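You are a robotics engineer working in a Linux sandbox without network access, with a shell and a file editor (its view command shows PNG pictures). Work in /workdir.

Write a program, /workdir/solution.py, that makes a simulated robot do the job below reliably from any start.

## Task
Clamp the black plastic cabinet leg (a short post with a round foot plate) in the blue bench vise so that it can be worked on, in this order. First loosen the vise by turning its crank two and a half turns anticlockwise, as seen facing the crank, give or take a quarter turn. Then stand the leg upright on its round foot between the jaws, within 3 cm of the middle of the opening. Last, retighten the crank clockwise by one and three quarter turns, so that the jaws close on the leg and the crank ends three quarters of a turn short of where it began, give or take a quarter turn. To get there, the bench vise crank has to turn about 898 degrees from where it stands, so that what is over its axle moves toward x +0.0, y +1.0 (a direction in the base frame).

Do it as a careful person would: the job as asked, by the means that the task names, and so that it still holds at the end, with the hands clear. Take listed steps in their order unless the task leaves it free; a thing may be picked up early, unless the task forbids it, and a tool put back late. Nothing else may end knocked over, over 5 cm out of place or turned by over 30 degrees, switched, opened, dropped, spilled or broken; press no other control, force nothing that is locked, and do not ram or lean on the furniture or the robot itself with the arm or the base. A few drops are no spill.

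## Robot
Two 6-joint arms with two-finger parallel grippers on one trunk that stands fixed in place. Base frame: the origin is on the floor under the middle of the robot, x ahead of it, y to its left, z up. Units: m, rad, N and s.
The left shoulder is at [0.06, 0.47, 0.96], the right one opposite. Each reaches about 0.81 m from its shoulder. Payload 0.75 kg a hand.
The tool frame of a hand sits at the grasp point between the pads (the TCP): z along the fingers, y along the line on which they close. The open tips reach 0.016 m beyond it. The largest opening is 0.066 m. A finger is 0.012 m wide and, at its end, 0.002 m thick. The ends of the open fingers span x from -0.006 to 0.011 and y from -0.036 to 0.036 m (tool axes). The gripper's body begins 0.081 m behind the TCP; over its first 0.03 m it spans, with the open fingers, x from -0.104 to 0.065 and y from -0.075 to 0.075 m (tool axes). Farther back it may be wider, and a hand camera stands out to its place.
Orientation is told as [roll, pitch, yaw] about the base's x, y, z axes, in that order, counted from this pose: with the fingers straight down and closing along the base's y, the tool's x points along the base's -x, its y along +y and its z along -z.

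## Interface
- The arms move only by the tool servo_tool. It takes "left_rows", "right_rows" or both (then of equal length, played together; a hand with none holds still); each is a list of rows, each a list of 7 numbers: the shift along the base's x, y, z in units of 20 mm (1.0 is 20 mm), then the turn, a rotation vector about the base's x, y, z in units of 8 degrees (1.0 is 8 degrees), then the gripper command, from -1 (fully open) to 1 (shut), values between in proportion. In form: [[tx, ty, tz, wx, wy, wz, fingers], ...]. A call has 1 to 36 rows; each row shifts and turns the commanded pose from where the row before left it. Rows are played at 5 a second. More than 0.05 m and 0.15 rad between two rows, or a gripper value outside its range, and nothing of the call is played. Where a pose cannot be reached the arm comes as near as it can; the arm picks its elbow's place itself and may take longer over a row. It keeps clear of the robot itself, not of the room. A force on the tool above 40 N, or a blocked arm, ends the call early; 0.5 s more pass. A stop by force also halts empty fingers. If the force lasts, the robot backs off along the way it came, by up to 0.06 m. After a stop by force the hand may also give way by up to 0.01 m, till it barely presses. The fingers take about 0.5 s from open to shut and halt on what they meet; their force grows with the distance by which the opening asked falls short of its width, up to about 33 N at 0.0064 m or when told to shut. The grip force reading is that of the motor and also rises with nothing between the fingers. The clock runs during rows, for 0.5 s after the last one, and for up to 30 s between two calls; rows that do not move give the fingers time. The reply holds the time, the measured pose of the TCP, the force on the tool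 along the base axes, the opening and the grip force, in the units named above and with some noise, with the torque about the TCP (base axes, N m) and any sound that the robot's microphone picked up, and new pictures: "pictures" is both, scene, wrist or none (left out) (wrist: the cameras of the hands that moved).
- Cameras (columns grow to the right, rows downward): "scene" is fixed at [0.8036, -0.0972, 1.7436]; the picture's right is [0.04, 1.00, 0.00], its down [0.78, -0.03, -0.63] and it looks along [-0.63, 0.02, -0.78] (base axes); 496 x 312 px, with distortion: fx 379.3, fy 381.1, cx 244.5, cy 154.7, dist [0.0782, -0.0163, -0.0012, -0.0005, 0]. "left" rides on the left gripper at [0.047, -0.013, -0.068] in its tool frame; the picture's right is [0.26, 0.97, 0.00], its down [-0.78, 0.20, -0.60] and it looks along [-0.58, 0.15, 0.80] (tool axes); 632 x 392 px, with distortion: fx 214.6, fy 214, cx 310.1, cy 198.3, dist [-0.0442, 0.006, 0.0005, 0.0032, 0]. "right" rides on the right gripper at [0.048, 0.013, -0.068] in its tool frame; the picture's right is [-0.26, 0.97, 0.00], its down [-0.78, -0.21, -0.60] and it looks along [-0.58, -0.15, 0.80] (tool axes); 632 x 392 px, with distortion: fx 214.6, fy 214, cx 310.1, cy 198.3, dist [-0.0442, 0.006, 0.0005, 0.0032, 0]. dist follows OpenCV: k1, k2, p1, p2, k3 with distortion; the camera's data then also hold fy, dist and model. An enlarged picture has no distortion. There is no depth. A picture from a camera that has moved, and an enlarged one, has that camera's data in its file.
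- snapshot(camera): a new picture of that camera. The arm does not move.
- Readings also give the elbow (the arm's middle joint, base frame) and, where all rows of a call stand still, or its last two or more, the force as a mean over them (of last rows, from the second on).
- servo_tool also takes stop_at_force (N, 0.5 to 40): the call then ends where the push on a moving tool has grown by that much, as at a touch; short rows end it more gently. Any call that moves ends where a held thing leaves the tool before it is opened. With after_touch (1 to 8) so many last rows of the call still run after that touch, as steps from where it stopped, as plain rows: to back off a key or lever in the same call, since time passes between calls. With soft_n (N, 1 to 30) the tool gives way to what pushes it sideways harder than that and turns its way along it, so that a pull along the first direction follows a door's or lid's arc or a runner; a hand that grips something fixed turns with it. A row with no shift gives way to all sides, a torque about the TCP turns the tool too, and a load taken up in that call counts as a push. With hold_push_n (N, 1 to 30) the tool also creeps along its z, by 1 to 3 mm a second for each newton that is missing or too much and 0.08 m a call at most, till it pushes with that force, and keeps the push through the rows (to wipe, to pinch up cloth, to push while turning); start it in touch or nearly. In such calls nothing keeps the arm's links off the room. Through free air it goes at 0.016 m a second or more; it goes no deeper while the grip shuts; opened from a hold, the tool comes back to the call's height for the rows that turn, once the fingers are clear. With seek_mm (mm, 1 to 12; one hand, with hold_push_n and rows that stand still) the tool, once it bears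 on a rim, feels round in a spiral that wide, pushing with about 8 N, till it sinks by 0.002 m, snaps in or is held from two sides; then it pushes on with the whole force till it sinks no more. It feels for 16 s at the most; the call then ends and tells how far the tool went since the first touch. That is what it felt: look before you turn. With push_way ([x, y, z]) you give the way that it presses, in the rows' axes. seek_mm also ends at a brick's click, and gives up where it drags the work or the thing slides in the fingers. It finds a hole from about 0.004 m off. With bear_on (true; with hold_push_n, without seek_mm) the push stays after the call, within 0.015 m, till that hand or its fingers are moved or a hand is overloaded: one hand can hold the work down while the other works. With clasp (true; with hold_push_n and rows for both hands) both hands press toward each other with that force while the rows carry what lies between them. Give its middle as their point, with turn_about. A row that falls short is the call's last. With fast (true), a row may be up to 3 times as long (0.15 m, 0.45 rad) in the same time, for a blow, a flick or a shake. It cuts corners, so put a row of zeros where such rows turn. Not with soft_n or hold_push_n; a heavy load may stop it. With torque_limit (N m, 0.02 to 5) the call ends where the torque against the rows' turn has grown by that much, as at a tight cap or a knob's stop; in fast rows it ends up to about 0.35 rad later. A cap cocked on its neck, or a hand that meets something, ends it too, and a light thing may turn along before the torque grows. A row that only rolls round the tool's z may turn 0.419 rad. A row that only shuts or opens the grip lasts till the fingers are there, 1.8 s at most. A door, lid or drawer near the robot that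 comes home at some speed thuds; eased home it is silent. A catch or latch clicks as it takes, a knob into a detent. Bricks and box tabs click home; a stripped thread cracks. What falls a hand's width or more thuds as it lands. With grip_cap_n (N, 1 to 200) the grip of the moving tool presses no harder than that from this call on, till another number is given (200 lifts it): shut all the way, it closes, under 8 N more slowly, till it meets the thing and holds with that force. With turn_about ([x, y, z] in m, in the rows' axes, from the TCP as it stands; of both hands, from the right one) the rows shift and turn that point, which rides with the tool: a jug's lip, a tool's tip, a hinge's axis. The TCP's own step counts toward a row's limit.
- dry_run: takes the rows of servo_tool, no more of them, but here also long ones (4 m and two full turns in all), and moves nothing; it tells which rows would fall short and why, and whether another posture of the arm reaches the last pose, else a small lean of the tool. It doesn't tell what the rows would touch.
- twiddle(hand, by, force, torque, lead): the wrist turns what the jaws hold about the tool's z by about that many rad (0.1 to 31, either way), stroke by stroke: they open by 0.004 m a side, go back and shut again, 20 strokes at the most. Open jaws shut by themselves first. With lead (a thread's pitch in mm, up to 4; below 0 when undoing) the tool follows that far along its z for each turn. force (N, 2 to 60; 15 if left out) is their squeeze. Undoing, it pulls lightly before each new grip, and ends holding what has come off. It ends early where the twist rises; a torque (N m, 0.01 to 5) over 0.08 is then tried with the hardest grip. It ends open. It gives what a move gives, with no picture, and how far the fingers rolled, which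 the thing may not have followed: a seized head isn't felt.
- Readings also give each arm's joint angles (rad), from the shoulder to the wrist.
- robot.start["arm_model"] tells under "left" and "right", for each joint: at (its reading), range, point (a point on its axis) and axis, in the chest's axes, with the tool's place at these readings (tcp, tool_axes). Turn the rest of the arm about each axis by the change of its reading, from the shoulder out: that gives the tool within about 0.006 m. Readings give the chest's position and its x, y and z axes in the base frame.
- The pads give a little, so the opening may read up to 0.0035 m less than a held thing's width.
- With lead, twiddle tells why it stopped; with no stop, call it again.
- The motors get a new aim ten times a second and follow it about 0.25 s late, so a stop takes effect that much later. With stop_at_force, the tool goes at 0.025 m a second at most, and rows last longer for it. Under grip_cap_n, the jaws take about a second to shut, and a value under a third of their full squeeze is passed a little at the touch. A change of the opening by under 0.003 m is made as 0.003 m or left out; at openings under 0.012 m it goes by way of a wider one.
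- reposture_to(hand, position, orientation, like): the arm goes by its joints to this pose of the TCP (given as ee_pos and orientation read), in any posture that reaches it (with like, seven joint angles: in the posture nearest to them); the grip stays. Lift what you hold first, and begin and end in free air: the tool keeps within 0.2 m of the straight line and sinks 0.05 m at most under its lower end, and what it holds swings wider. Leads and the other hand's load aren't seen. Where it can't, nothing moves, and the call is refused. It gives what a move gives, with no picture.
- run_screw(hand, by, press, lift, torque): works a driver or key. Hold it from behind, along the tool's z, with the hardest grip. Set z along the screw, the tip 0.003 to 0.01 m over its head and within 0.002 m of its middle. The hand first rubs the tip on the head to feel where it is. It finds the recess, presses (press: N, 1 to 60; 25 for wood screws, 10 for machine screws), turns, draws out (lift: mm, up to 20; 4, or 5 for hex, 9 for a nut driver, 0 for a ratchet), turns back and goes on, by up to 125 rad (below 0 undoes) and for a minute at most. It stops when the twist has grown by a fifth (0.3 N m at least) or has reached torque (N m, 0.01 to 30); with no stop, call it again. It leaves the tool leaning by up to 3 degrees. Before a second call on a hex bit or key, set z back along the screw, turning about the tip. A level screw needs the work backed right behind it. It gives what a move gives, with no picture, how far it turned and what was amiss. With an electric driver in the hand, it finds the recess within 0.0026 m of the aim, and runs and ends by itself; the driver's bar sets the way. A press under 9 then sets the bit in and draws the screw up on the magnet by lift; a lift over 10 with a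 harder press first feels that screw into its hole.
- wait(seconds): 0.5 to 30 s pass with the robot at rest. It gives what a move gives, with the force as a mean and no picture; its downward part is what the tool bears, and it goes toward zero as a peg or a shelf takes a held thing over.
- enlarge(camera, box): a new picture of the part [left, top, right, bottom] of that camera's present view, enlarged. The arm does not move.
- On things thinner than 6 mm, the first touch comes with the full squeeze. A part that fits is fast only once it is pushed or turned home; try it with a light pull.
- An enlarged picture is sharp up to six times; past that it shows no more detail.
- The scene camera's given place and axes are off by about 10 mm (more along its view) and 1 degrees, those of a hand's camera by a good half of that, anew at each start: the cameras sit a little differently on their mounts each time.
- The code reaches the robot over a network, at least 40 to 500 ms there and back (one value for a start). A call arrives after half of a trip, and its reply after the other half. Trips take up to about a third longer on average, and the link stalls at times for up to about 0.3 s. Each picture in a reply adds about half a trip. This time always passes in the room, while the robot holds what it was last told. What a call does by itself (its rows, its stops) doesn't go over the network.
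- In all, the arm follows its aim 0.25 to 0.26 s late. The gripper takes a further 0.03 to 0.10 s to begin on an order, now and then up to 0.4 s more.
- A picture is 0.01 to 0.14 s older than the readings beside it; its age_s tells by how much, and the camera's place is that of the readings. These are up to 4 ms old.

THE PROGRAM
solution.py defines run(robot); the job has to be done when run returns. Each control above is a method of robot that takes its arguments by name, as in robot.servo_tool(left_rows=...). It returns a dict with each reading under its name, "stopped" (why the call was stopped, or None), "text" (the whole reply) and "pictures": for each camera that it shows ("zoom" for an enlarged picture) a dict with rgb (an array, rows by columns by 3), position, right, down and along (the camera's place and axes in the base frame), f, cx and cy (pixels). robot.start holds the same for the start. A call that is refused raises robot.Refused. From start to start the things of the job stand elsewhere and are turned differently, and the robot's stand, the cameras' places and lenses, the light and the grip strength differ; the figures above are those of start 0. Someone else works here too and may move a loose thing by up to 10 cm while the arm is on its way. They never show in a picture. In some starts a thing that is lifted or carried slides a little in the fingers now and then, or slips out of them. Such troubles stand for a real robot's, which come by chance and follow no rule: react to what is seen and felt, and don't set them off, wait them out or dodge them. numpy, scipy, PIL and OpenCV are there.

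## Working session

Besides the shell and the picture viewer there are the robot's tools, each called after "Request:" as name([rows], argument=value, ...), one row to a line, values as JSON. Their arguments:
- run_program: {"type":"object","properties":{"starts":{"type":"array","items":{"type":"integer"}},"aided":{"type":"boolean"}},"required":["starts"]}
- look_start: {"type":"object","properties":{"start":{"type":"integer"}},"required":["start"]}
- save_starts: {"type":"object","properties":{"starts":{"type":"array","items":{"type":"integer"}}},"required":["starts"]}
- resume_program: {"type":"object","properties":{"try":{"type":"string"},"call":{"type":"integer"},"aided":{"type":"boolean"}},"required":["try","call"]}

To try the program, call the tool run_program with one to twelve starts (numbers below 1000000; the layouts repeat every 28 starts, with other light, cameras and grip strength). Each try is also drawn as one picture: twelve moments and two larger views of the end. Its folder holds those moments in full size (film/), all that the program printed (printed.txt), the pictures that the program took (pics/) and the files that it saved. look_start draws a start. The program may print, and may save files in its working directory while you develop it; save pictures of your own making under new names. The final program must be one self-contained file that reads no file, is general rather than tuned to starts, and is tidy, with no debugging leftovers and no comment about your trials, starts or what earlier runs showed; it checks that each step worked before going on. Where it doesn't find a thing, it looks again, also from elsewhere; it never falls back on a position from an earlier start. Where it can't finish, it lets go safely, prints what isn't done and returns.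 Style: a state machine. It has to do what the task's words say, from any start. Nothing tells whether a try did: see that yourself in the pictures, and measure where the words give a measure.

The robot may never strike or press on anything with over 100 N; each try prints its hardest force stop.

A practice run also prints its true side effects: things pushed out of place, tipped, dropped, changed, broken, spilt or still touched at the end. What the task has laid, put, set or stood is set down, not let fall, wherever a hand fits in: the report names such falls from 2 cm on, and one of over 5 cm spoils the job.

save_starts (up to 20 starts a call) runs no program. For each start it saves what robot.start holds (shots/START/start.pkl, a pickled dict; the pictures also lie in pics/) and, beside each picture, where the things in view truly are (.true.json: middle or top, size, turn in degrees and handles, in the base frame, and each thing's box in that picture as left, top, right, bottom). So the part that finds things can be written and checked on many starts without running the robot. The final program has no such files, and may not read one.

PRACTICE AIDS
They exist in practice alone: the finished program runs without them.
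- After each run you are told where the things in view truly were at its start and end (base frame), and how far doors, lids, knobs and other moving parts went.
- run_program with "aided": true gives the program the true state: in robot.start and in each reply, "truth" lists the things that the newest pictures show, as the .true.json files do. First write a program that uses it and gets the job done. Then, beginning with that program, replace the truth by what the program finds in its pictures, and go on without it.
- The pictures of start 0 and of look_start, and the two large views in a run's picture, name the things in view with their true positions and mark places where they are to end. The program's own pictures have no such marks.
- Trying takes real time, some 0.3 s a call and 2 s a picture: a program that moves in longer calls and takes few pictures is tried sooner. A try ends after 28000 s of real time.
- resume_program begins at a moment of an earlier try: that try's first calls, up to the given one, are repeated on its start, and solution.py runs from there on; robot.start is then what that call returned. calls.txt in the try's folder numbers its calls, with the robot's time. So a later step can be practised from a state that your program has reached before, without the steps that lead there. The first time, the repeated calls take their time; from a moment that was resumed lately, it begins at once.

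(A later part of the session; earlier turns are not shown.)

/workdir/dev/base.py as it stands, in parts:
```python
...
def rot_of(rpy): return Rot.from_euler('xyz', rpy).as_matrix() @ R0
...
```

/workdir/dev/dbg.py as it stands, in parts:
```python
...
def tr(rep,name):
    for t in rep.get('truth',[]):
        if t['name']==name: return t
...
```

View /workdir/v/a.png

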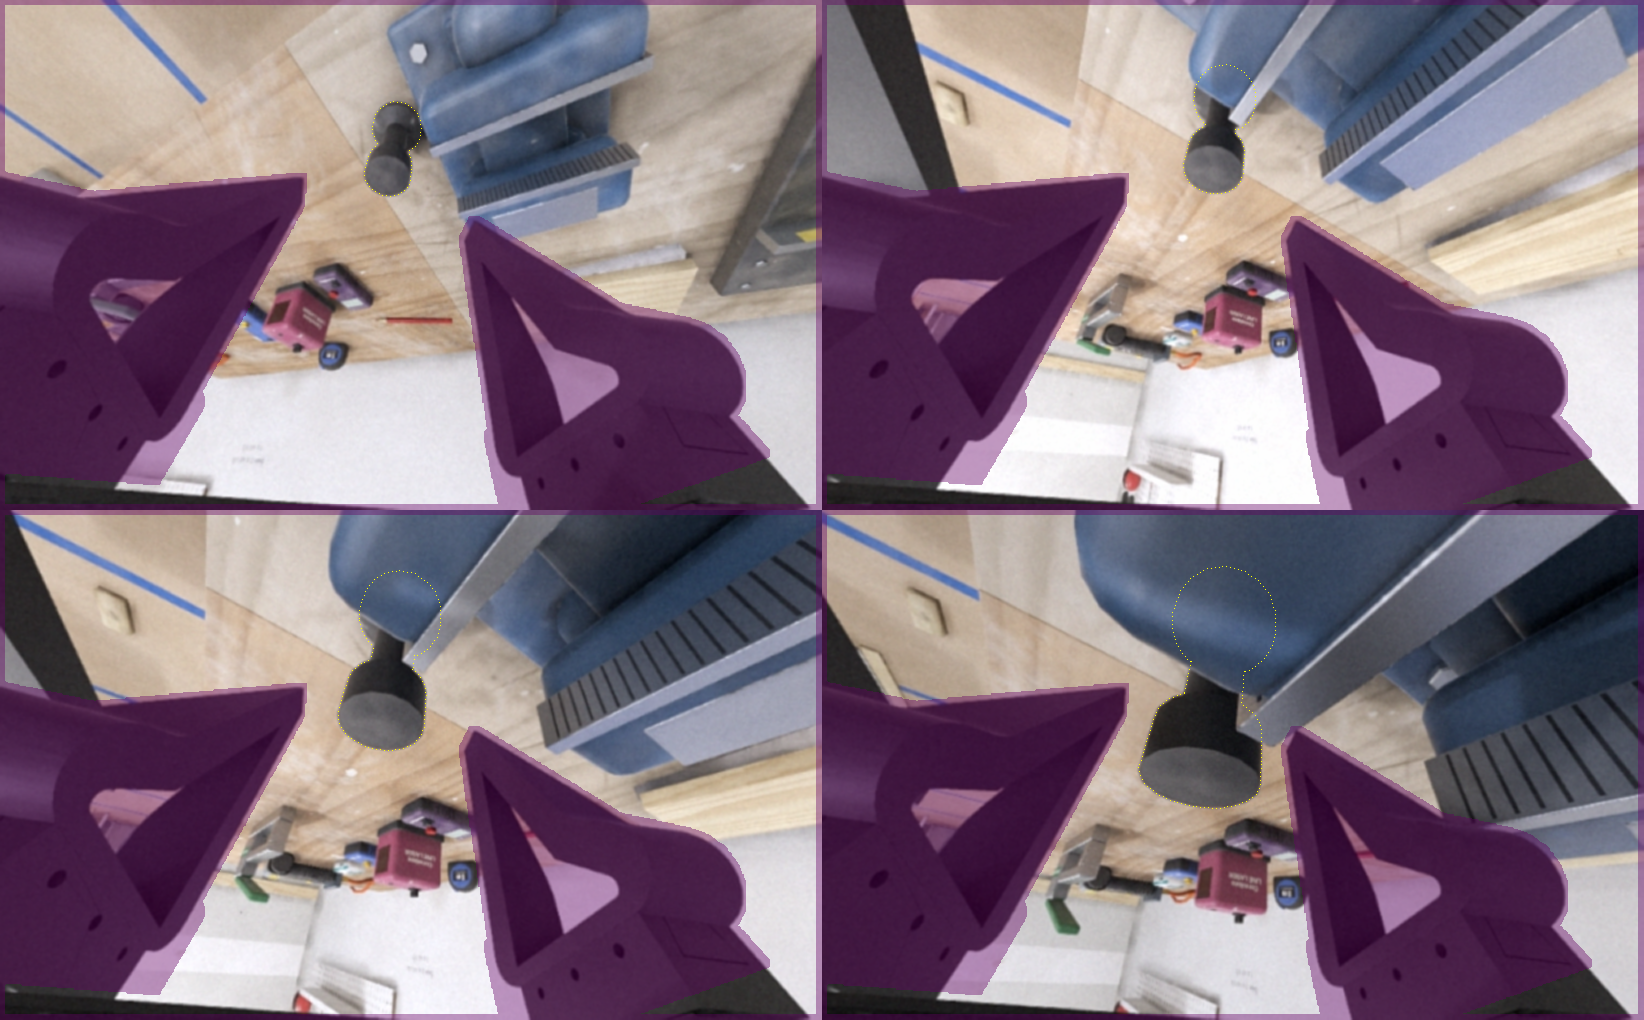

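```bash
cd /workdir; cut -c1-200 runs/013_start17/out.txt | grep -v "^right_\|^chest" | sed -n '1,200p' | cut -c1-150 | grep -v " leg \|foot"
```

```text
[0] STATE calibrate
[0] STATE find_vise
[5]  vise [ 2.8 -2.1 -2.3] [-1.3  0.6  0.1] yaw 0.05 gap 43.24 ang 0 sup 0.77 224
[5] STATE read_crank
[8]  vise [ 2.6 -0.4  1.3] [-1.4  1.2  1. ] yaw 0.05 gap 42.85 ang 0 sup 0.82 147
[8] crank -136 0.47 0.20
[8]  vise [ 2.6 -0.3  0.8] [-1.4  1.3  1.1] yaw 0.05 gap 42.53 ang -138 sup 0.76 236
[8] STATE loosen
[9] crank way -0.00 35.00 0.85
[15]    grip est -138 true -142 h-p [-8.  4.  6.] lag [-3.  1.  1.] F [-1.  0.  2.] w 20.30
[16]    side est -62 true -59 h-p [ -4.   2. -18.] lag [ -5. -19.   4.] F [ 10. -33.   4.] w 22.90
[19]    grip est -62 true -59 h-p [-9.  3. 13.] lag [-3. -1.  1.] F [-1.  3. -1.] w 18.20
[20]    side est -45 true -43 h-p [-8.  4. 12.] lag [-1. -6. -8.] F [ 10. -22.  -4.] w 19.30
[23]    fork est 49 true 49 h-p [-2. -4. 11.] lag [-3. -3.  0.] F [  5. -16.   2.] w 31.70
[26]    grip est 49 true 51 h-p [0. 3. 3.] lag [-4. -0. -6.] F [ 1. -6. -4.] w 20.50
[27]    side est 131 true 126 h-p [-7.  5. 20.] lag [-3.  9.  3.] F [-6. 14.  5.] w 17.50
[30]    fork est 220 true 216 h-p [ -4.   8. -14.] lag [-1. 12. -5.] F [-3. 17. -4.] w 32.20
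[33]    grip est 220 true 216 h-p [-10.   4.   3.] lag [-2.  1.  4.] F [-0. -1.  3.] w 20.50
[34]    side est 301 true 302 h-p [ -4.   1. -20.] lag [ -4. -18.   8.] F [ 10. -34.   7.] w 23.00
[37]    grip est 301 true 302 h-p [-8.  3. 10.] lag [-4. -2.  3.] F [0. 1. 0.] w 19.10
[38]    side est 313 true 316 h-p [-6.  3.  8.] lag [-2. -7. -6.] F [ 10. -22.  -2.] w 19.80
[41]    fork est 409 true 409 h-p [-1. -3. 11.] lag [-4. -3. -0.] F [  5. -15.   2.] w 31.10
[44]    grip est 409 true 411 h-p [2. 3. 3.] lag [-6. -0. -6.] F [ 0. -7. -1.] w 20.50
[45]    side est 491 true 487 h-p [-7.  4. 21.] lag [-3.  9.  1.] F [-6. 15.  5.] w 17.30
[48]    fork est 581 true 577 h-p [ -5.   9. -15.] lag [-0. 11. -4.] F [-4. 17. -2.] w 32.00
[51]    grip est 581 true 577 h-p [-10.   5.   4.] lag [-2.  0.  3.] F [ 0. -4.  5.] w 20.50
[52]    side est 659 true 661 h-p [ -3.   2. -19.] lag [ -5. -18.   6.] F [  9. -35.   7.] w 22.90
[55]    grip est 659 true 660 h-p [-8.  4.  9.] lag [-4. -3.  2.] F [ 0. -0.  1.] w 18.70
[56]    side est 673 true 676 h-p [-7.  4.  9.] lag [-2. -7. -5.] F [ 10. -23.  -1.] w 20.00
[59]    fork est 760 true 760 h-p [-2. -3.  8.] lag [-4. -3. -1.] F [  5. -15.   3.] w 31.10
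[61] STATE read_crank
[64]  vise [ 2.6 -0.9  1.1] [-1.4  1.4  0.9] yaw 0.05 gap 57.41 ang 760 sup 0.78 179
[64] crank 44 0.44 0.20
[64]  vise [ 2.4 -2.2  0.2] [-1.5  1.6  0.6] yaw 0.05 gap 57.28 ang 762 sup 0.76 292
[64] STATE find_leg
[68] STATE pick_leg
[70] grasp 50 -49 -90
[80] STATE place_leg
[83] gate 0.04 [ 1.6 -2.6  1.1] [ 0.   0.  29.7] true [ -66.5 -228.    73.5] tilt 2 w 37.8 F [ -6.   7. -11.]
[85]  vise [ 1.5 -3.5 -3.1] [-1.6  0.6  0.5] yaw 0.05 gap 57.13 ang 762 sup 0.56 71
[89]  vise [-0.2 -2.6 -3.8] [-1.4  0.9  0.3] yaw 0.05 gap 57.42 ang 762 sup 0.74 129
[92]  vise [-0.6 -2.5 -4.3] [-1.3  1.   0.3] yaw 0.05 gap 57.78 ang 762 sup 0.86 160
[98]  vise [-0.4 -2.7 -4.1] [-1.4  1.   0.5] yaw 0.05 gap 57.98 ang 762 sup 0.82 215
[104]  vise [-1.  -2.5 -3.9] [-1.4  1.   0.5] yaw 0.05 gap 57.78 ang 762 sup 0.72 346
[105] down [0.8 4.5 0.3] [0.1 0.2] true [1.5 4.  0.5] tilt 0 w 37.6 F [14. -3.  4.]
[107] STATE check_leg
[110]  vise [ 1.3 -1.7 -3.7] [-1.1  1.   0.4] yaw 0.05 gap 58.43 ang 762 sup 0.71 310
[110] STATE read_crank
[113]  vise [ 2.3 -1.   0. ] [-1.4  1.5  0.9] yaw 0.05 gap 57.83 ang 762 sup 0.71 185
[113] crank 44 0.49 0.23
[113]  vise [ 2.1 -1.7 -0.8] [-1.5  1.6  0.8] yaw 0.05 gap 57.36 ang 762 sup 0.70 301
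[113] STATE tighten
[114] crank way -0.00 35.00 0.85
[120]    fork est 678 true 682 h-p [-5. 10. 22.] lag [ 1. 10.  0.] F [-6. 17. -0.] w 31.30
[123]    grip est 678 true 680 h-p [-3.  3. 12.] lag [-0.  2. -8.] F [  5. -14.   0.] w 19.10
[124]    side est 602 true 602 h-p [-3.  1. 27.] lag [ -8. -19.   8.] F [  8. -34.  -2.] w 18.90
[127]    grip est 602 true 601 h-p [ 2.  3. 10.] lag [ -5.  -1. -10.] F [  3. -12.  -6.] w 18.50
[128]    side est 590 true 587 h-p [ 1.  4. 14.] lag [-12. -10.   4.] F [ -8. -12.   5.] w 19.10
[131]    fork est 490 true 489 h-p [ 0. -1.  0.] lag [-5. -2. -4.] F [  7. -16. -10.] w 31.70
[134]    grip est 490 true 488 h-p [-8.  4. 10.] lag [-4. -0.  5.] F [-2. -2.  1.] w 19.40
[135]    side est 409 true 410 h-p [-6.  2.  9.] lag [ -3.   9. -12.] F [  0.   6. -16.] w 19.40
[138]    fork est 323 true 329 h-p [-7. 12. 27.] lag [ 2. 15.  1.] F [-6. 24.  4.] w 33.50
[141]    grip est 323 true 330 h-p [-3.  3. 15.] lag [ 0.  7. -9.] F [ 5. -2. -0.] w 17.50
[142] !! ['stopped in row 5 (left hand): the force on the tool passed its limit at 44 N (the readings are from after the stop); the commanded pose is 
[144] STATE read_crank
[147] anchor [-0.6 -4.3 -7.4] 3, -0.002, 1.904, 0.0]
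stops so far: 1, the hardest at 44 N
[149]  vise [ 1.8 -0.5  0.4] [-1.4  1.5  1.1] yaw 0.05 gap 49.52 ang 272 sup 0.74 147
[149] crank -28 0.53 0.20
[149]  vise [ 1.6 -0.4 -0.2] [-1.3  1.6  1.1] yaw 0.05 gap 49.86 ang 333 sup 0.74 253
[149] STATE tighten
[150] crank way -0.00 35.00 0.85
[156]    fork est 322 true 328 h-p [-7. 12. 31.] lag [ 2. 14. -4.] F [-7. 23.  5.] w 33.50
[159]    grip est 322 true 329 h-p [-3.  3. 20.] lag [  0.   6. -14.] F [ 2. -1. -0.] w 16.60
[160] !! ['stopped in row 5 (left hand): the force on the tool passed its limit at 40 N (the readings are from after the stop); the commanded pose is 
[162] STATE read_crank
[165] anchor [-0.2 -3.4 -9.2] 3, -0.002, 1.904, 0.0]
stops so far: 2, the hardest at 44 N
[167]  vise [ 1.9  0.5 -0.2] [-1.3  1.5  1.4] yaw 0.05 gap 49.13 ang 271 sup 0.74 148
[167] crank -28 0.56 0.20
[167]  vise [ 1.7 -0.  -0. ] [-1.3  1.5  1.2] yaw 0.05 gap 49.87 ang 332 sup 0.82 245
[167] STATE tighten
[168] crank way -0.00 35.00 0.85
[174]    fork est 321 true 328 h-p [-7. 11. 31.] lag [ 2. 13. -4.] F [-6. 23.  4.] w 32.40
[177]    grip est 321 true 328 h-p [-3.  2. 18.] lag [  0.   5. -13.] F [ 3. -4.  1.] w 16.90
[178] !! ['stopped in row 6 (left hand): the force on the tool passed its limit at 50 N (the readings are from after the stop); the commanded pose is 
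[180] STATE read_crank
[183] anchor [-0.6 -3.4 -8.4] 3, -0.002, 1.904, 0.0]
stops so far: 3, the hardest at 50 N
[185]  vise [1.8 0.5 0. ] [-1.4  1.5  1.3] yaw 0.05 gap 49.15 ang 271 sup 0.76 150
[185] crank -36 0.57 0.21
[185]  vise [ 1.8  0.5 -0. ] [-1.3  1.5  1.3] yaw 0.05 gap 49.53 ang 326 sup 0.82 253
[185] STATE tighten
[186] crank way -0.00 35.00 0.85
[192]    grip est 326 true 329 h-p [-3.  3. 11.] lag [-0.  1. -8.] F [-0. -0.  0.] w 18.40
[193] !! ['stopped in row 10 (left hand): the force on the tool passed its limit at 51 N (the readings are from after the stop); the commanded pose is
[195] STATE read_crank
[198] anchor [  1.2  -2.6 -14.9] 3, -0.002, 1.904, 0.0]
stops so far: 4, the hardest at 51 N
[200]  vise [1.9 1.1 0.6] [-1.1  1.4  1.4] yaw 0.05 gap 48.98 ang 273 sup 0.81 154
[200] crank -52 0.58 0.21
[200]  vise [1.8 0.3 0.8] [-1.2  1.4  1.3] yaw 0.05 gap 49.47 ang 308 sup 0.84 268
[200] STATE tighten
[201] crank way -0.00 35.00 0.85
[207]    grip est 308 true 311 h-p [-1.  3. 10.] lag [-2. -1. -8.] F [ 2. -6. -0.] w 19.40
[208] !! ['stopped in row 10 (left hand): the force on the tool passed its limit at 40 N (the readings are from after the stop); the commanded pose is
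[210] STATE read_crank
[213] anchor [  0.3  -3.6 -13.2] 3, -0.002, 1.904, 0.0]
stops so far: 5, the hardest at 51 N
[215]  vise [2.2 0.2 1.3] [-1.2  1.3  1.2] yaw 0.05 gap 48.92 ang 264 sup 0.81 147
[215] crank -88 0.51 0.24
[215]  vise [ 2.2 -0.6  1.6] [-1.2  1.2  1. ] yaw 0.05 gap 49.02 ang 273 sup 0.75 259
[215] STATE tighten
[216] crank way -0.00 35.00 0.85
[222]    grip est 273 true 275 h-p [-2.  3. 10.] lag [-2. -2. -9.] F [ 2. -5. -0.] w 19.30
[223]    side est 239 true 235 h-p [-1.  3. 19.] lag [-10. -17.   4.] F [  0. -24.   3.] w 17.50
[224] !! ["left hand out of reach, approached as far as the arm can: row 1 (row 1: the arm can't take that pose from this posture; short by 0.0 m and 
[226]    grip est 239 true 233 h-p [-2. -3. 14.] lag [ -1.   9. -23.] F [  5. -21. -17.] w 30.40
[228] STATE read_crank
[231] anchor [ 0.3  2.7 -6.5] 3, -0.002, 1.904, 0.0]
stops so far: 5, the hardest at 51 N
[233]  vise [2.6 0.3 1.3] [-1.3  1.2  1.2] yaw 0.05 gap 48.70 ang 239 sup 0.83 149
[233] crank -120 0.52 0.17
[233]  vise [ 2.6 -0.4  1.1] [-1.3  1.3  1.1] yaw 0.05 gap 48.85 ang 241 sup 0.79 248
[233] STATE tighten
[234] crank way -0.00 35.00 0.85
[240]    grip est 241 true 241 h-p [-1.  3.  7.] lag [-2. -3. -8.] F [ 4. -9. -1.] w 19.10
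[241]    side est 227 true 223 h-p [-2.  4. 11.] lag [-8. -7.  0.] F [-7. -8.  8.] w 19.40
[244]    fork est 136 true 134 h-p [-1. -2.  2.] lag [-4. -5. -9.] F [  6. -15. -10.] w 32.00
[249]    snug est 136 true 111 h-p [-7.  3. 17.] lag [ -3.  -3. -10.] F [ 10. -13. -13.] w 17.30
[250]    snug est 136 true 105 h-p [-6.  2. 17.] lag [ -3.  -3. -12.] F [ 11. -13. -17.] w 17.30
[251]    snug est 136 true 99 h-p [-6.  3. 18.] lag [ -4.  -2. -14.] F [ 11. -13. -21.] w 17.60
[252]    snug est 136 true 95 h-p [-5.  3. 17.] lag [ -4.  -2. -18.] F [ 14. -15. -28.] w 17.80
[254] STATE read_crank
[257]  vise [2.7 0.7 1.7] [-1.1  1.2  1.2] yaw 0.05 gap 46.39 ang 100 sup 0.81 147
[257] crank 104 0.42 0.17
[257]  vise [2.4 0.8 1.3] [-1.1  1.3  1.2] yaw 0.05 gap 46.51 ang 104 sup 0.79 247
[257] STATE check_leg
[260]  vise [ 0.8 -1.5 -3.1] [-1.1  1.3  0.4] yaw 0.05 gap 47.21 ang 104 sup 0.69 304
```

```bash
cd /workdir; cat > dev/t5.py <<'E'
from dbg import *
L=pickle.load(open(f'runs/{sys.argv[1]}/log.pkl','rb'))
for a in sys.argv[2:]:
  a,b=map(int,a.split('-'))
  for i in range(a,b+1):
    r=L[i]; c=tr(r,'bench vise crank')
    if 'left_ee_pos' not in r: continue
    print(i,r['call'][:5],len(r['args'].get('left_rows',[])),'p',(np.array(r['left_ee_pos'])*1000).round(),'o',np.degrees(r['left_orientation']).round(1),'F',np.round(r['left_wrist_force']),'T',np.round(r['left_torque'],1),'w',round(r['left_gripper_width']*1000,1),c and (round(3378-c['now']-138),(np.array(c['handles'][0])*1000).round()),np.degrees(r['left_joint angles']).round() if len(sys.argv)<4 else '')
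  print()
E
python dev/t5.py 013_start17 118-124 136-143 154-160 190-193 205-208 220-226
```

```text
118 servo 2 p [305. 253. 986.] o [  2.  -37.   -2.3] F [-0. -1.  2.] T [-0.4  0.  -0.2] w 34.7 (763, array([301., 254., 989.])) 
119 servo 1 p [305. 254. 985.] o [  2.5 -36.9  -2.3] F [ 4. -2. -1.] T [-0.3 -0.  -0.2] w 34.7 (763, array([301., 254., 989.])) 
120 servo 11 p [308. 141. 970.] o [  3.  -36.9  -2. ] F [-6. 17. -0.] T [0.3 0.1 0.3] w 31.3 (682, array([303., 151., 993.])) 
121 servo 2 p [307. 138. 969.] o [  2.9 -36.9  -2. ] F [-3. 14. -2.] T [-0.2 -0.1 -0.2] w 35.8 (681, array([303., 150., 992.])) 
122 servo 3 p [305. 143. 981.] o [  3.5 -36.8  -3.1] F [  6. -14.  -0.] T [-0.3 -0.1 -0.2] w 35.3 (681, array([303., 150., 992.])) 
123 servo 5 p [306. 146. 980.] o [  3.7 -36.6  -2.9] F [  5. -14.   0.] T [0.4 0.2 0.4] w 19.1 (680, array([303., 149., 992.])) 
124 servo 11 p [307. 128. 866.] o [  0.8 -37.8  -5.8] F [  8. -34.  -2.] T [1.3 0.2 0.6] w 18.9 (602, array([304., 129., 893.])) 

136 servo 2 p [312. 256. 975.] o [  3.9 -35.8  -2.9] F [ 1. -0. -7.] T [0.2 0.1 0.2] w 35.5 (410, array([307., 261., 982.])) 
137 servo 2 p [310. 260. 977.] o [  3.  -36.3  -2.7] F [  6. -13.   2.] T [0.3 0.2 0.3] w 35.5 (410, array([307., 261., 982.])) 
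138 servo 12 p [316. 146. 971.] o [  3.7 -37.   -1.1] F [-6. 24.  4.] T [0.1 0.  0.4] w 33.5 (329, array([309., 158., 998.])) 
139 servo 2 p [316. 146. 971.] o [  3.6 -37.   -0.9] F [-7. 24.  3.] T [ 0.  -0.1  0.2] w 33.7 (328, array([309., 158., 998.])) 
140 servo 3 p [312. 150. 985.] o [  3.5 -36.7  -2.7] F [  7. -14.  -2.] T [-0.3 -0.1 -0.3] w 35.8 (331, array([ 308.,  161., 1000.])) 
141 servo 5 p [312. 157. 984.] o [  3.7 -36.4  -1.7] F [ 5. -2. -0.] T [-0.2  0.1  0.1] w 17.5 (330, array([309., 160., 999.])) 
142 servo 12 p [322. 154. 964.] o [  5.1 -37.3   0.4] F [1. 1. 2.] T [-0.8 -0.2 -0.4] w 17.5 (327, array([309., 157., 997.])) 
143 servo 2 p [320. 153. 964.] o [  5.6 -37.1  -0.8] F [-1.  2. -3.] T [ 0.4 -0.1  0.2] w 49.9 (333, array([ 308.,  164., 1001.])) 

154 servo 2 p [312. 163. 992.] o [  2.  -36.2  -2.3] F [ 0. -2. -0.] T [ 0.  0. -0.] w 35.5 (335, array([ 308.,  166., 1002.])) 
155 servo 1 p [312. 164. 992.] o [  2.4 -36.2  -2.4] F [-1.  5. -3.] T [-0.3  0.  -0.2] w 35.5 (335, array([ 308.,  166., 1002.])) 
156 servo 4 p [316. 146. 967.] o [  3.5 -36.3  -1. ] F [-7. 23.  5.] T [0.1 0.  0.3] w 33.5 (328, array([309., 158., 998.])) 
157 servo 2 p [316. 146. 967.] o [  3.5 -36.3  -0.9] F [-7. 25.  4.] T [-0.1 -0.1  0.1] w 33.7 (328, array([309., 158., 998.])) 
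158 servo 3 p [312. 149. 980.] o [  3.2 -35.6  -2.9] F [  6. -12.  -1.] T [-0.2 -0.1 -0.2] w 36.2 (331, array([ 308.,  161., 1000.])) 
159 servo 5 p [312. 156. 979.] o [  4.  -35.5  -1.7] F [ 2. -1. -0.] T [0.1 0.1 0.2] w 16.6 (329, array([309., 159., 999.])) 
160 servo 12 p [318. 154. 965.] o [  5.3 -36.2  -1.1] F [-2.  1.  5.] T [-0.6 -0.2 -0.7] w 15.8 (326, array([309., 156., 997.])) 

190 servo 2 p [314. 155. 988.] o [  2.  -36.2  -2.5] F [ 1. -4.  5.] T [0.2 0.1 0.2] w 34.9 (328, array([309., 158., 998.])) 
191 servo 1 p [313. 156. 988.] o [  2.4 -36.2  -2.8] F [ 4. -8.  1.] T [-0.3 -0.  -0.3] w 34.9 (328, array([309., 158., 998.])) 
192 servo 5 p [312. 156. 988.] o [  2.9 -35.7  -3.1] F [-0. -0.  0.] T [-0.  -0.1 -0.1] w 18.4 (329, array([309., 159., 999.])) 
193 servo 12 p [326. 130. 931.] o [  0.  -38.6   0.1] F [-6. 11.  2.] T [-0.5  0.  -0.4] w 17.6 (310, array([309., 138., 981.])) 

205 servo 2 p [314. 137. 972.] o [  1.9 -35.9  -2.7] F [-2.  3.  0.] T [-0.3 -0.1 -0.2] w 34.6 (310, array([309., 139., 981.])) 
206 servo 1 p [312. 139. 971.] o [  2.6 -35.6  -2.8] F [ 1. -0. -2.] T [-0.3 -0.1 -0.2] w 34.6 (310, array([309., 139., 981.])) 
207 servo 5 p [310. 136. 972.] o [  2.4 -35.8  -3.2] F [ 2. -6. -0.] T [0.1 0.1 0. ] w 19.4 (311, array([309., 139., 982.])) 
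208 servo 10 p [316. 114. 886.] o [ -2.1 -37.9  -3.8] F [1. 5. 1.] T [-0.   0.3  0. ] w 11.2 (275, array([309., 120., 937.])) 

220 servo 2 p [315. 117. 927.] o [  1.9 -36.1  -2.8] F [-1.  1. -0.] T [-0.1  0.  -0. ] w 35.5 (275, array([309., 120., 937.])) 
221 servo 1 p [314. 119. 926.] o [  2.5 -35.7  -2.5] F [ 6. -8. -2.] T [-0.3 -0.  -0.3] w 35.5 (275, array([309., 120., 937.])) 
222 servo 5 p [310. 117. 927.] o [  2.8 -35.8  -3.5] F [ 2. -5. -0.] T [ 0.  -0.  -0.2] w 19.3 (275, array([309., 120., 937.])) 
223 servo 6 p [311. 131. 865.] o [  0.4 -36.7  -4.8] F [  0. -24.   3.] T [ 0.8 -0.1  0.3] w 17.5 (235, array([310., 134., 884.])) 
224 servo 2 p [311. 132. 862.] o [  0.8 -36.5  -5. ] F [ 1. -1.  0.] T [-0.1  0.1  0. ] w 34.6 (233, array([310., 136., 882.])) 
225 servo 3 p [313. 143. 863.] o [  3.2 -35.1  -6. ] F [  4. -16. -22.] T [ 0.1  0.1 -0.3] w 37.3 (233, array([310., 136., 882.])) 
226 servo 5 p [312. 139. 868.] o [  2.8 -35.3  -5.7] F [  5. -21. -17.] T [ 0.3  0.1 -0.1] w 30.4 (233, array([310., 136., 882.])) 
```

```bash
cd /workdir; cat > dev/t6.py <<'E'
from dbg import *
for run in sys.argv[1:]:
  L=pickle.load(open(f'runs/{run}/log.pkl','rb')); O=np.array(tr(L[0],'bench vise throat')['top'])+[0.0495,0,-0.06]
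  last=None; print(run); top=False
  for i,r in enumerate(L):
    c=tr(r,'bench vise crank'); l=tr(r,'cabinet leg')
    if not c or not l or 'left_ee_pos' not in r: continue
    a=round(3378-c['now']-138); top=top or a>740
    if not top or a>500: continue
    if last is None or abs(a-last)>3:
        print('  ',i,a,((np.array(l['centre'])-O)*1000).round(1),l['tilt'],l.get('turn'),np.round(r['left_wrist_force']),r['stopped'] and 'STOP'); last=a
E
python dev/t6.py 013_start17 013_start12 013_start2 013_start26; python - <<'E'
import pickle
L=pickle.load(open('/workdir/runs/013_start17/log.pkl','rb'))
for t in L[142]['truth']: print(t)
E
```

```text
013_start17
   131 489 [-27.5   5.  107. ] 0 None [  7. -16. -10.] None
   135 410 [-26.5   5.  107. ] 0 None [  0.   6. -16.] None
   138 329 [-25.5   5.  107. ] 0 None [-6. 24.  4.] None
   143 333 [-25.5   5.  107. ] 0 None [-1.  2. -3.] None
   156 328 [-25.5   5.  107. ] 0 None [-7. 23.  5.] None
   161 332 [-25.5   5.  107. ] 0 None [ 1.  2. -1.] None
   174 328 [-25.5   5.  107. ] 0 None [-6. 23.  4.] None
   178 321 [-25.5   5.  107. ] 0 None [-4.  2.  6.] STOP
   179 327 [-25.5   5.  107. ] 0 None [ 2. -4.  1.] None
   193 310 [-25.5   5.  107. ] 0 None [-6. 11.  2.] STOP
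   208 275 [-24.5   5.  107. ] 0 None [1. 5. 1.] STOP
   223 235 [-24.5   5.  107. ] 0 None [  0. -24.   3.] None
   228 241 [-24.5   5.  107. ] 0 None [ 0.  1. -9.] None
   241 223 [-24.5   5.  108. ] 0 None [-7. -8.  8.] None
   244 134 [-23.5   4.  107. ] 0 None [  6. -15. -10.] None
   248 117 [-23.5   4.  107. ] 0 None [  7. -15.  -9.] None
   249 111 [-23.5   4.  107. ] 0 None [ 10. -13. -13.] None
   250 105 [-23.5   4.  107. ] 0 None [ 11. -13. -17.] None
   251 99 [-23.5   4.  107. ] 0 None [ 11. -13. -21.] None
   252 95 [-23.5   4.  108. ] 0 None [ 14. -15. -28.] None
   253 103 [-23.5   4.  108. ] 0 None [  3.  -2. -10.] None
013_start12
   130 498 [-26.5   3.  107. ] 0 None [  4. -16.  -8.] None
   134 405 [-26.5   3.  107. ] 0 None [-3. 18. -9.] None
   137 316 [-25.5   3.  107. ] 0 None [-3. 15. -1.] None
   141 235 [-24.5   3.  107. ] 0 None [ -0. -12.   6.] None
   144 175 [-24.5   3.  107. ] 0 None [-4. 11.  3.] STOP
   158 134 [-23.5   3.  107. ] 0 None [  5. -17. -10.] None
   162 119 [-23.5   3.  107. ] 0 None [  5. -10. -13.] None
   163 112 [-23.5   3.  107. ] 0 None [  6. -10. -16.] None
   164 105 [-23.5   3.  107. ] 0 None [  7.  -8. -18.] None
   165 101 [-23.5   3.  107. ] 0 None [  7. -11. -22.] None
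   166 96 [-23.5   3.  108. ] 0 None [ 10. -12. -25.] None
   168 106 [-23.5   3.  108. ] 0 None [  2.   0. -10.] None
013_start2
   126 498 [-27.5   1.  107. ] 0 None [  9. -14.  -8.] None
   130 408 [-27.5   1.  107. ] 0 None [-7. 20. -7.] None
   133 311 [-26.5   1.  107. ] 0 None [-4. 15. -0.] None
   137 232 [-25.5   1.  107. ] 0 None [-1. -5. 10.] None
   140 140 [-23.5   1.  107. ] 0 None [  8. -14.  -6.] None
   144 123 [-23.5   1.  107. ] 0 None [ 10.  -6. -12.] None
   145 117 [-23.5   1.  107. ] 0 None [ 10.  -7. -16.] None
   146 111 [-23.5   1.  107. ] 0 None [ 11.  -7. -18.] None
   147 105 [-23.5   1.  107. ] 0 None [ 11.  -7. -20.] None
   148 99 [-23.5   1.  107. ] 0 None [ 13.  -6. -23.] None
   149 95 [-23.5   1.  108. ] 0 None [ 15.  -2. -29.] None
   150 103 [-23.5   1.  108. ] 0 None [  5.   1. -10.] None
013_start26
   118 491 [-28.5   3.  107. ] 0 None [  8. -15. -12.] None
   122 418 [-27.5   3.  107. ] 0 None [ -2.  15. -10.] None
   126 405 [-27.5   3.  107. ] 0 None [  3.   4. -18.] None
   129 322 [-26.5   3.  107. ] 0 None [-4. 16.  0.] None
   133 243 [-25.5   4.  107. ] 0 None [  9. -32.  -4.] None
   136 134 [-23.5   4.  107. ] 0 None [  7. -15. -12.] None
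   140 120 [-23.5   4.  107. ] 0 None [ 12. -18. -12.] None
   141 112 [-23.5   4.  107. ] 0 None [  9. -11. -14.] None
   142 106 [-23.5   4.  107. ] 0 None [ 14. -15. -17.] None
   143 99 [-23.5   4.  107. ] 0 None [ 15. -14. -20.] None
{'name': 'bench vise crank', 'centre': [0.355, 0.178, 0.965], 'handles': [[0.309, 0.157, 0.997]], 'moves': 'turns', 'axis': [1.0, 0.0, 0.0], 'pivot': [0.359, 0.2, 0.93], 'now': 2912.6, 'shut_open': [0.0, 4200.0]}
{'name': 'cabinet leg', 'centre': [0.554, 0.205, 0.987], 'size': [0.052, 0.052, 0.095], 'yaw': 45.0, 'tilt': 0, 'foot_top_z': [0.94, 1.035]}
{'name': 'bench vise throat', 'top': [0.53, 0.2, 0.94], 'size': [0.26, 0.1], 'yaw': -90.0}
{'name': 'bench vise jaw', 'centre': [0.498, 0.2, 0.953], 'moves': 'slides', 'axis': [1.0, 0.0, 0.0], 'now': 0.0485, 'shut_open': [0.0, 0.07]}
{'name': 'staple gun lever', 'centre': [0.542, -0.375, 1.006], 'handles': [[0.548, -0.331, 1.02]], 'moves': 'turns', 'axis': [-0.99, 0.14, 0.0], 'pivot': [0.532, -0.449, 0.98], 'now': -0.0, 'shut_open': [0.0, 19.0]}
{'name': 'staple gun', 'centre': [0.54, -0.39, 0.932], 'size': [0.18, 0.026, 0.105], 'yaw': -98.0, 'tilt': 0, 'foot_top_z': [0.88, 0.985]}
```

```bash
cd /workdir; sed -i "s/l.get('turn')/l.get('yaw'),l['size']/; s/a>500/a>770/" dev/t6.py; python dev/t6.py 013_start17 013_start12 013_start2 013_start26 013_start6 | cut -c1-110 | awk 'NR%1==0' | grep -v " 76[0-9] \| 75[0-9] " | head -90
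```

```text
013_start17
   120 682 [-27.5   5.  107. ] 0 45.0 [0.052, 0.052, 0.095] [-6. 17. -0.] None
   124 602 [-27.5   5.  107. ] 0 45.0 [0.052, 0.052, 0.095] [  8. -34.  -2.] None
   128 587 [-27.5   5.  107. ] 0 45.0 [0.052, 0.052, 0.095] [ -8. -12.   5.] None
   131 489 [-27.5   5.  107. ] 0 45.0 [0.052, 0.052, 0.095] [  7. -16. -10.] None
   135 410 [-26.5   5.  107. ] 0 45.0 [0.052, 0.052, 0.095] [  0.   6. -16.] None
   138 329 [-25.5   5.  107. ] 0 45.0 [0.052, 0.052, 0.095] [-6. 24.  4.] None
   143 333 [-25.5   5.  107. ] 0 46.0 [0.052, 0.052, 0.095] [-1.  2. -3.] None
   156 328 [-25.5   5.  107. ] 0 46.0 [0.052, 0.052, 0.095] [-7. 23.  5.] None
   161 332 [-25.5   5.  107. ] 0 46.0 [0.052, 0.052, 0.095] [ 1.  2. -1.] None
   174 328 [-25.5   5.  107. ] 0 47.0 [0.052, 0.052, 0.095] [-6. 23.  4.] None
   178 321 [-25.5   5.  107. ] 0 49.0 [0.052, 0.052, 0.095] [-4.  2.  6.] STOP
   179 327 [-25.5   5.  107. ] 0 49.0 [0.052, 0.052, 0.095] [ 2. -4.  1.] None
   193 310 [-25.5   5.  107. ] 0 51.0 [0.052, 0.052, 0.095] [-6. 11.  2.] STOP
   208 275 [-24.5   5.  107. ] 0 56.0 [0.052, 0.052, 0.095] [1. 5. 1.] STOP
   223 235 [-24.5   5.  107. ] 0 59.0 [0.052, 0.052, 0.095] [  0. -24.   3.] None
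   228 241 [-24.5   5.  107. ] 0 61.0 [0.052, 0.052, 0.095] [ 0.  1. -9.] None
   241 223 [-24.5   5.  108. ] 0 61.0 [0.052, 0.052, 0.095] [-7. -8.  8.] None
   244 134 [-23.5   4.  107. ] 0 67.0 [0.052, 0.052, 0.095] [  6. -15. -10.] None
   248 117 [-23.5   4.  107. ] 0 67.0 [0.052, 0.052, 0.095] [  7. -15.  -9.] None
   249 111 [-23.5   4.  107. ] 0 67.0 [0.052, 0.052, 0.095] [ 10. -13. -13.] None
   250 105 [-23.5   4.  107. ] 0 67.0 [0.052, 0.052, 0.095] [ 11. -13. -17.] None
   251 99 [-23.5   4.  107. ] 0 67.0 [0.052, 0.052, 0.095] [ 11. -13. -21.] None
   252 95 [-23.5   4.  108. ] 0 67.0 [0.052, 0.052, 0.095] [ 14. -15. -28.] None
   253 103 [-23.5   4.  108. ] 0 67.0 [0.052, 0.052, 0.095] [  3.  -2. -10.] None
013_start12
   123 675 [-26.5   3.  107. ] 0 -31.0 [0.052, 0.052, 0.095] [-3. 15. -1.] None
   127 594 [-26.5   3.  107. ] 0 -31.0 [0.052, 0.052, 0.095] [  2. -15.   5.] None
   130 498 [-26.5   3.  107. ] 0 -31.0 [0.052, 0.052, 0.095] [  4. -16.  -8.] None
   134 405 [-26.5   3.  107. ] 0 -31.0 [0.052, 0.052, 0.095] [-3. 18. -9.] None
   137 316 [-25.5   3.  107. ] 0 -31.0 [0.052, 0.052, 0.095] [-3. 15. -1.] None
   141 235 [-24.5   3.  107. ] 0 -30.0 [0.052, 0.052, 0.095] [ -0. -12.   6.] None
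   144 175 [-24.5   3.  107. ] 0 -25.0 [0.052, 0.052, 0.095] [-4. 11.  3.] STOP
   158 134 [-23.5   3.  107. ] 0 -23.0 [0.052, 0.052, 0.095] [  5. -17. -10.] None
   162 119 [-23.5   3.  107. ] 0 -23.0 [0.052, 0.052, 0.095] [  5. -10. -13.] None
   163 112 [-23.5   3.  107. ] 0 -23.0 [0.052, 0.052, 0.095] [  6. -10. -16.] None
   164 105 [-23.5   3.  107. ] 0 -23.0 [0.052, 0.052, 0.095] [  7.  -8. -18.] None
   165 101 [-23.5   3.  107. ] 0 -23.0 [0.052, 0.052, 0.095] [  7. -11. -22.] None
   166 96 [-23.5   3.  108. ] 0 -23.0 [0.052, 0.052, 0.095] [ 10. -12. -25.] None
   168 106 [-23.5   3.  108. ] 0 -23.0 [0.052, 0.052, 0.095] [  2.   0. -10.] None
013_start2
   119 669 [-27.5   1.  107. ] 0 112.0 [0.052, 0.052, 0.095] [-2. 13. -0.] None
   123 594 [-27.5   1.  107. ] 0 112.0 [0.052, 0.052, 0.095] [ 2. -5. 11.] None
   126 498 [-27.5   1.  107. ] 0 112.0 [0.052, 0.052, 0.095] [  9. -14.  -8.] None
   130 408 [-27.5   1.  107. ] 0 112.0 [0.052, 0.052, 0.095] [-7. 20. -7.] None
   133 311 [-26.5   1.  107. ] 0 113.0 [0.052, 0.052, 0.095] [-4. 15. -0.] None
   137 232 [-25.5   1.  107. ] 0 113.0 [0.052, 0.052, 0.095] [-1. -5. 10.] None
   140 140 [-23.5   1.  107. ] 0 113.0 [0.052, 0.052, 0.095] [  8. -14.  -6.] None
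   144 123 [-23.5   1.  107. ] 0 113.0 [0.052, 0.052, 0.095] [ 10.  -6. -12.] None
   145 117 [-23.5   1.  107. ] 0 113.0 [0.052, 0.052, 0.095] [ 10.  -7. -16.] None
   146 111 [-23.5   1.  107. ] 0 113.0 [0.052, 0.052, 0.095] [ 11.  -7. -18.] None
   147 105 [-23.5   1.  107. ] 0 113.0 [0.052, 0.052, 0.095] [ 11.  -7. -20.] None
   148 99 [-23.5   1.  107. ] 0 113.0 [0.052, 0.052, 0.095] [ 13.  -6. -23.] None
   149 95 [-23.5   1.  108. ] 0 113.0 [0.052, 0.052, 0.095] [ 15.  -2. -29.] None
   150 103 [-23.5   1.  108. ] 0 113.0 [0.052, 0.052, 0.095] [  5.   1. -10.] None
013_start26
   107 681 [-29.5   3.  107. ] 0 -28.0 [0.052, 0.052, 0.095] [-5. 16. -1.] None
   111 603 [-29.5   3.  107. ] 0 -28.0 [0.052, 0.052, 0.095] [  6. -31.  -0.] None
   115 592 [-29.5   3.  107. ] 0 -28.0 [0.052, 0.052, 0.095] [-10. -10.   8.] None
   118 491 [-28.5   3.  107. ] 0 -27.0 [0.052, 0.052, 0.095] [  8. -15. -12.] None
   122 418 [-27.5   3.  107. ] 0 -27.0 [0.052, 0.052, 0.095] [ -2.  15. -10.] None
   126 405 [-27.5   3.  107. ] 0 -27.0 [0.052, 0.052, 0.095] [  3.   4. -18.] None
   129 322 [-26.5   3.  107. ] 0 -26.0 [0.052, 0.052, 0.095] [-4. 16.  0.] None
   133 243 [-25.5   4.  107. ] 0 -26.0 [0.052, 0.052, 0.095] [  9. -32.  -4.] None
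   136 134 [-23.5   4.  107. ] 0 -23.0 [0.052, 0.052, 0.095] [  7. -15. -12.] None
   140 120 [-23.5   4.  107. ] 0 -23.0 [0.052, 0.052, 0.095] [ 12. -18. -12.] None
   141 112 [-23.5   4.  107. ] 0 -23.0 [0.052, 0.052, 0.095] [  9. -11. -14.] None
   142 106 [-23.5   4.  107. ] 0 -23.0 [0.052, 0.052, 0.095] [ 14. -15. -17.] None
   143 99 [-23.5   4.  107. ] 0 -23.0 [0.052, 0.052, 0.095] [ 15. -14. -20.] None
013_start6
   245 679 [-26.5   0.  107. ] 0 -52.0 [0.052, 0.052, 0.095] [-1. 14. -1.] None
   249 601 [-26.5   0.  107. ] 0 -52.0 [0.052, 0.052, 0.095] [ -0. -31.  -3.] None
   253 584 [-26.5   0.  107. ] 0 -52.0 [0.052, 0.052, 0.095] [-8. -8.  6.] None
   256 555 [-26.5   0.  107. ] 0 -52.0 [0.052, 0.052, 0.095] [ 6.  5. -5.] STOP
   284 546 [-26.5   0.  107. ] 0 -52.0 [0.052, 0.052, 0.095] [-1. -2.  1.] None
   287 487 [-26.5   0.  107. ] 0 -52.0 [0.052, 0.052, 0.095] [  4. -16.  -7.] None
   291 407 [-26.5   0.  107. ] 0 -52.0 [0.052, 0.052, 0.095] [  5.   3. -17.] None
   294 323 [-25.5   0.  107. ] 0 -53.0 [0.052, 0.052, 0.095] [-1. 15. -1.] None
   298 290 [-24.5   0.  107. ] 0 -54.0 [0.052, 0.052, 0.095] [2. 4. 0.] STOP
   324 244 [-24.5   0.  107. ] 0 -58.0 [0.052, 0.052, 0.095] [ -4. -34.  13.] None
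   325 240 [-24.5   0.  108. ] 0 -60.0 [0.052, 0.052, 0.095] [ -2. -17.   0.] None
   328 220 [-24.5   0.  107. ] 0 -61.0 [0.052, 0.052, 0.095] [-9. -5.  9.] None
   331 195 [-24.5   0.  107. ] 0 -64.0 [0.052, 0.052, 0.095] [ 6. -2. -8.] STOP
   362 128 [-23.5   0.  107. ] 0 -67.0 [0.052, 0.052, 0.095] [  2. -17.  -7.] None
   366 110 [-23.5   0.  107. ] 0 -67.0 [0.052, 0.052, 0.095] [ 10. -17.  -9.] None
   367 104 [-23.5   0.  107. ] 0 -67.0 [0.052, 0.052, 0.095] [  8. -17. -15.] None
   368 97 [-23.5   0.  108. ] 0 -67.0 [0.052, 0.052, 0.095] [  9. -20. -21.] None
   370 105 [-23.5   0.  108. ] 0 -67.0 [0.052, 0.052, 0.095] [-3. -0.  3.] None
```

```bash
cd /workdir; cat > dev/t7.py <<'E'
from dbg import *
from base import rot_of
import os
for run in sorted(glob.glob('runs/*')):
  if not os.path.exists(run+'/log.pkl'): continue
  L=pickle.load(open(f'{run}/log.pkl','rb')); out=[]
  for i,r in enumerate(L):
    l=tr(r,'cabinet leg')
    if not l or 'left_ee_pos' not in r or 'left_rows' not in r.get('args',{}): continue
    if r['args']['left_rows'][-1][-1]>0.99 and 0.03<r['left_gripper_width']<0.045 and np.linalg.norm(np.array(l['centre'])+[0,0,.037]-r['left_ee_pos'])<0.03:
        y=rot_of(r['left_orientation'])[:,1]; a=np.degrees(np.arctan2(y[1],y[0]))
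        out.append((round((l['yaw']-a+22.5)%45-22.5),round(r['left_gripper_width']*1000,1),round(r['left_finger_force']),l['tilt']))
  if out: print(run,out[:3],out[-2:],np.mean([o[1] for o in out]).round(2),np.std([o[1] for o in out]).round(2))
E
python dev/t7.py
```

```text
runs/010_start8 [(22, 35.8, 33, 0), (21, 35.8, 33, 0), (-22, 35.8, 33, 0)] [(21, 35.8, 32, 2), (22, 35.8, 33, 2)] 35.8 0.0
runs/012_start26 [(18, 36.3, 33, 0), (18, 36.3, 33, 0), (18, 36.3, 33, 0)] [(22, 35.9, 33, 27), (22, 35.9, 33, 27)] 36.13 0.2
runs/012_start6 [(-6, 38.4, 33, 1), (-6, 38.4, 33, 1), (-6, 38.4, 33, 1)] [(-6, 38.4, 33, 0), (-7, 38.4, 32, 0)] 38.4 0.0
runs/013_start12 [(2, 38.4, 20, 1), (3, 38.4, 20, 0), (3, 38.4, 20, 0)] [(10, 37.2, 18, 1), (11, 37.2, 18, 0)] 37.92 0.53
runs/013_start17 [(1, 37.8, 33, 0), (1, 37.8, 33, 0), (1, 37.8, 33, 0)] [(1, 37.6, 32, 1), (0, 37.6, 33, 0)] 37.64 0.08
runs/013_start2 [(-20, 36.5, 32, 0), (-22, 36.3, 33, 0), (21, 35.9, 33, 0)] [(21, 35.9, 33, 2), (21, 35.9, 34, 2)] 35.93 0.13
runs/013_start26 [(18, 36.3, 33, 0), (18, 36.3, 33, 0), (18, 36.3, 33, 0)] [(16, 36.3, 32, 1), (16, 36.3, 33, 0)] 36.3 0.0
runs/013_start6 [(-6, 38.4, 32, 0), (-6, 38.4, 32, 1), (-6, 38.4, 33, 1)] [(-8, 38.4, 33, 1), (-8, 38.4, 33, 1)] 38.4 0.0
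```

```bash
cd /workdir; cat > dev/t8.py <<'E'
from dbg import *
import os,re
for run in sorted(glob.glob('runs/'+sys.argv[1]+'*')):
  if not os.path.exists(run+'/log.pkl'): continue
  L=pickle.load(open(f'{run}/log.pkl','rb')); out=[]
  for i,r in enumerate(L):
    if r['call']=='servo_tool' and ('out of reach' in r['text'] or (len(sys.argv)>2 and r['stopped'])):
        rows=np.array(r['args'].get('left_rows',[[0]*7]))
        print(run[5:],i,len(rows),(rows[:,:3].sum(0)*20).round(),np.degrees(r['left_joint angles']).round(),(np.array(r['left_ee_pos'])*1000).round(),[l[:330] for l in r['text'].split('\n') if 'out of reach' in l or 'stopped' in l])
E
python dev/t8.py 0 | cut -c1-460 | tail -22; python - <<'E'
import pickle,numpy as np
L=pickle.load(open('/workdir/runs/013_start17/log.pkl','rb'))
print([np.degrees(x).round() for x in L[0]['arm_model']['left']['range']])
E
```

```text
[array([-175.,  175.]), array([-104.,   70.]), array([0., 0.]), array([  2., 178.]), array([-175.,  175.]), array([-105.,  126.]), array([-175.,  175.])]Traceback (most recent call last):
  File "/workdir/dev/t8.py", line 7, in <module>
    if r['call']=='servo_tool' and ('out of reach' in r['text'] or (len(sys.argv)>2 and r['stopped'])):
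       ~^^^^^^^^
KeyError: 'call'
```

```bash
cd /workdir; sed -i "s/if r\['call'\]=='servo_tool'/if r.get('call')=='servo_tool'/" dev/t8.py; python dev/t8.py 0 | cut -c1-400 | tail -14
```

```text
009_start8 19 11 [  -2.  -15. -120.] [  43.  -20.    0.  164. -122.   10.  175.] [273. 312. 875.] ['left hand out of reach, approached as far as the arm can: row 11 (row 11: joint 6 at its end (1 is at the shoulder); short by 0.014 m and 0.105 rad)']
010_start8 53 10 [  0.   0. 140.] [40. 45.  0. 16.  2. 95.  0.] [ 514.   83. 1092.] ['left hand out of reach, approached as far as the arm can: row 10 (row 10: joint 3 at its end (1 is at the shoulder); short by 0.009 m and 0.0 rad)']
012_start26 121 3 [0. 0. 0.] [ 13.  30.   0.  66.  52.  74. -88.] [ 553.  201. 1036.] ["left hand out of reach, approached as far as the arm can: row 1 (row 1: the arm can't take that pose from this posture; short by 0.0 m and 0.07 rad)"]
013_start17 224 2 [0. 0. 0.] [ 68.  16.   0. 118. -53.  42. 103.] [311. 132. 862.] ["left hand out of reach, approached as far as the arm can: row 1 (row 1: the arm can't take that pose from this posture; short by 0.0 m and 0.07 rad)"]
013_start6 29 2 [0. 0. 0.] [ 93. -10.   0. 123. -42.  72. 109.] [171. 179. 991.] ["left hand out of reach, approached as far as the arm can: row 1 (row 1: the arm can't take that pose from this posture; short by 0.0 m and 0.052 rad)"]
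013_start6 68 2 [0. 0. 0.] [ 89. -11.   0. 122. -34.  69. 102.] [169. 178. 989.] ["left hand out of reach, approached as far as the arm can: row 1 (row 1: the arm can't take that pose from this posture; short by 0.0 m and 0.07 rad)"]
013_start6 141 2 [0. 0. 0.] [ 90. -12.   0. 122. -35.  68. 104.] [167. 176. 990.] ["left hand out of reach, approached as far as the arm can: row 1 (row 1: the arm can't take that pose from this posture; short by 0.0 m and 0.087 rad)"]
013_start6 144 2 [0. 0. 0.] [ 90. -10.   0. 127. -35.  63. 106.] [161. 180. 960.] ["left hand out of reach, approached as far as the arm can: row 1 (row 1: the arm can't take that pose from this posture; short by 0.0 m and 0.07 rad)"]
```

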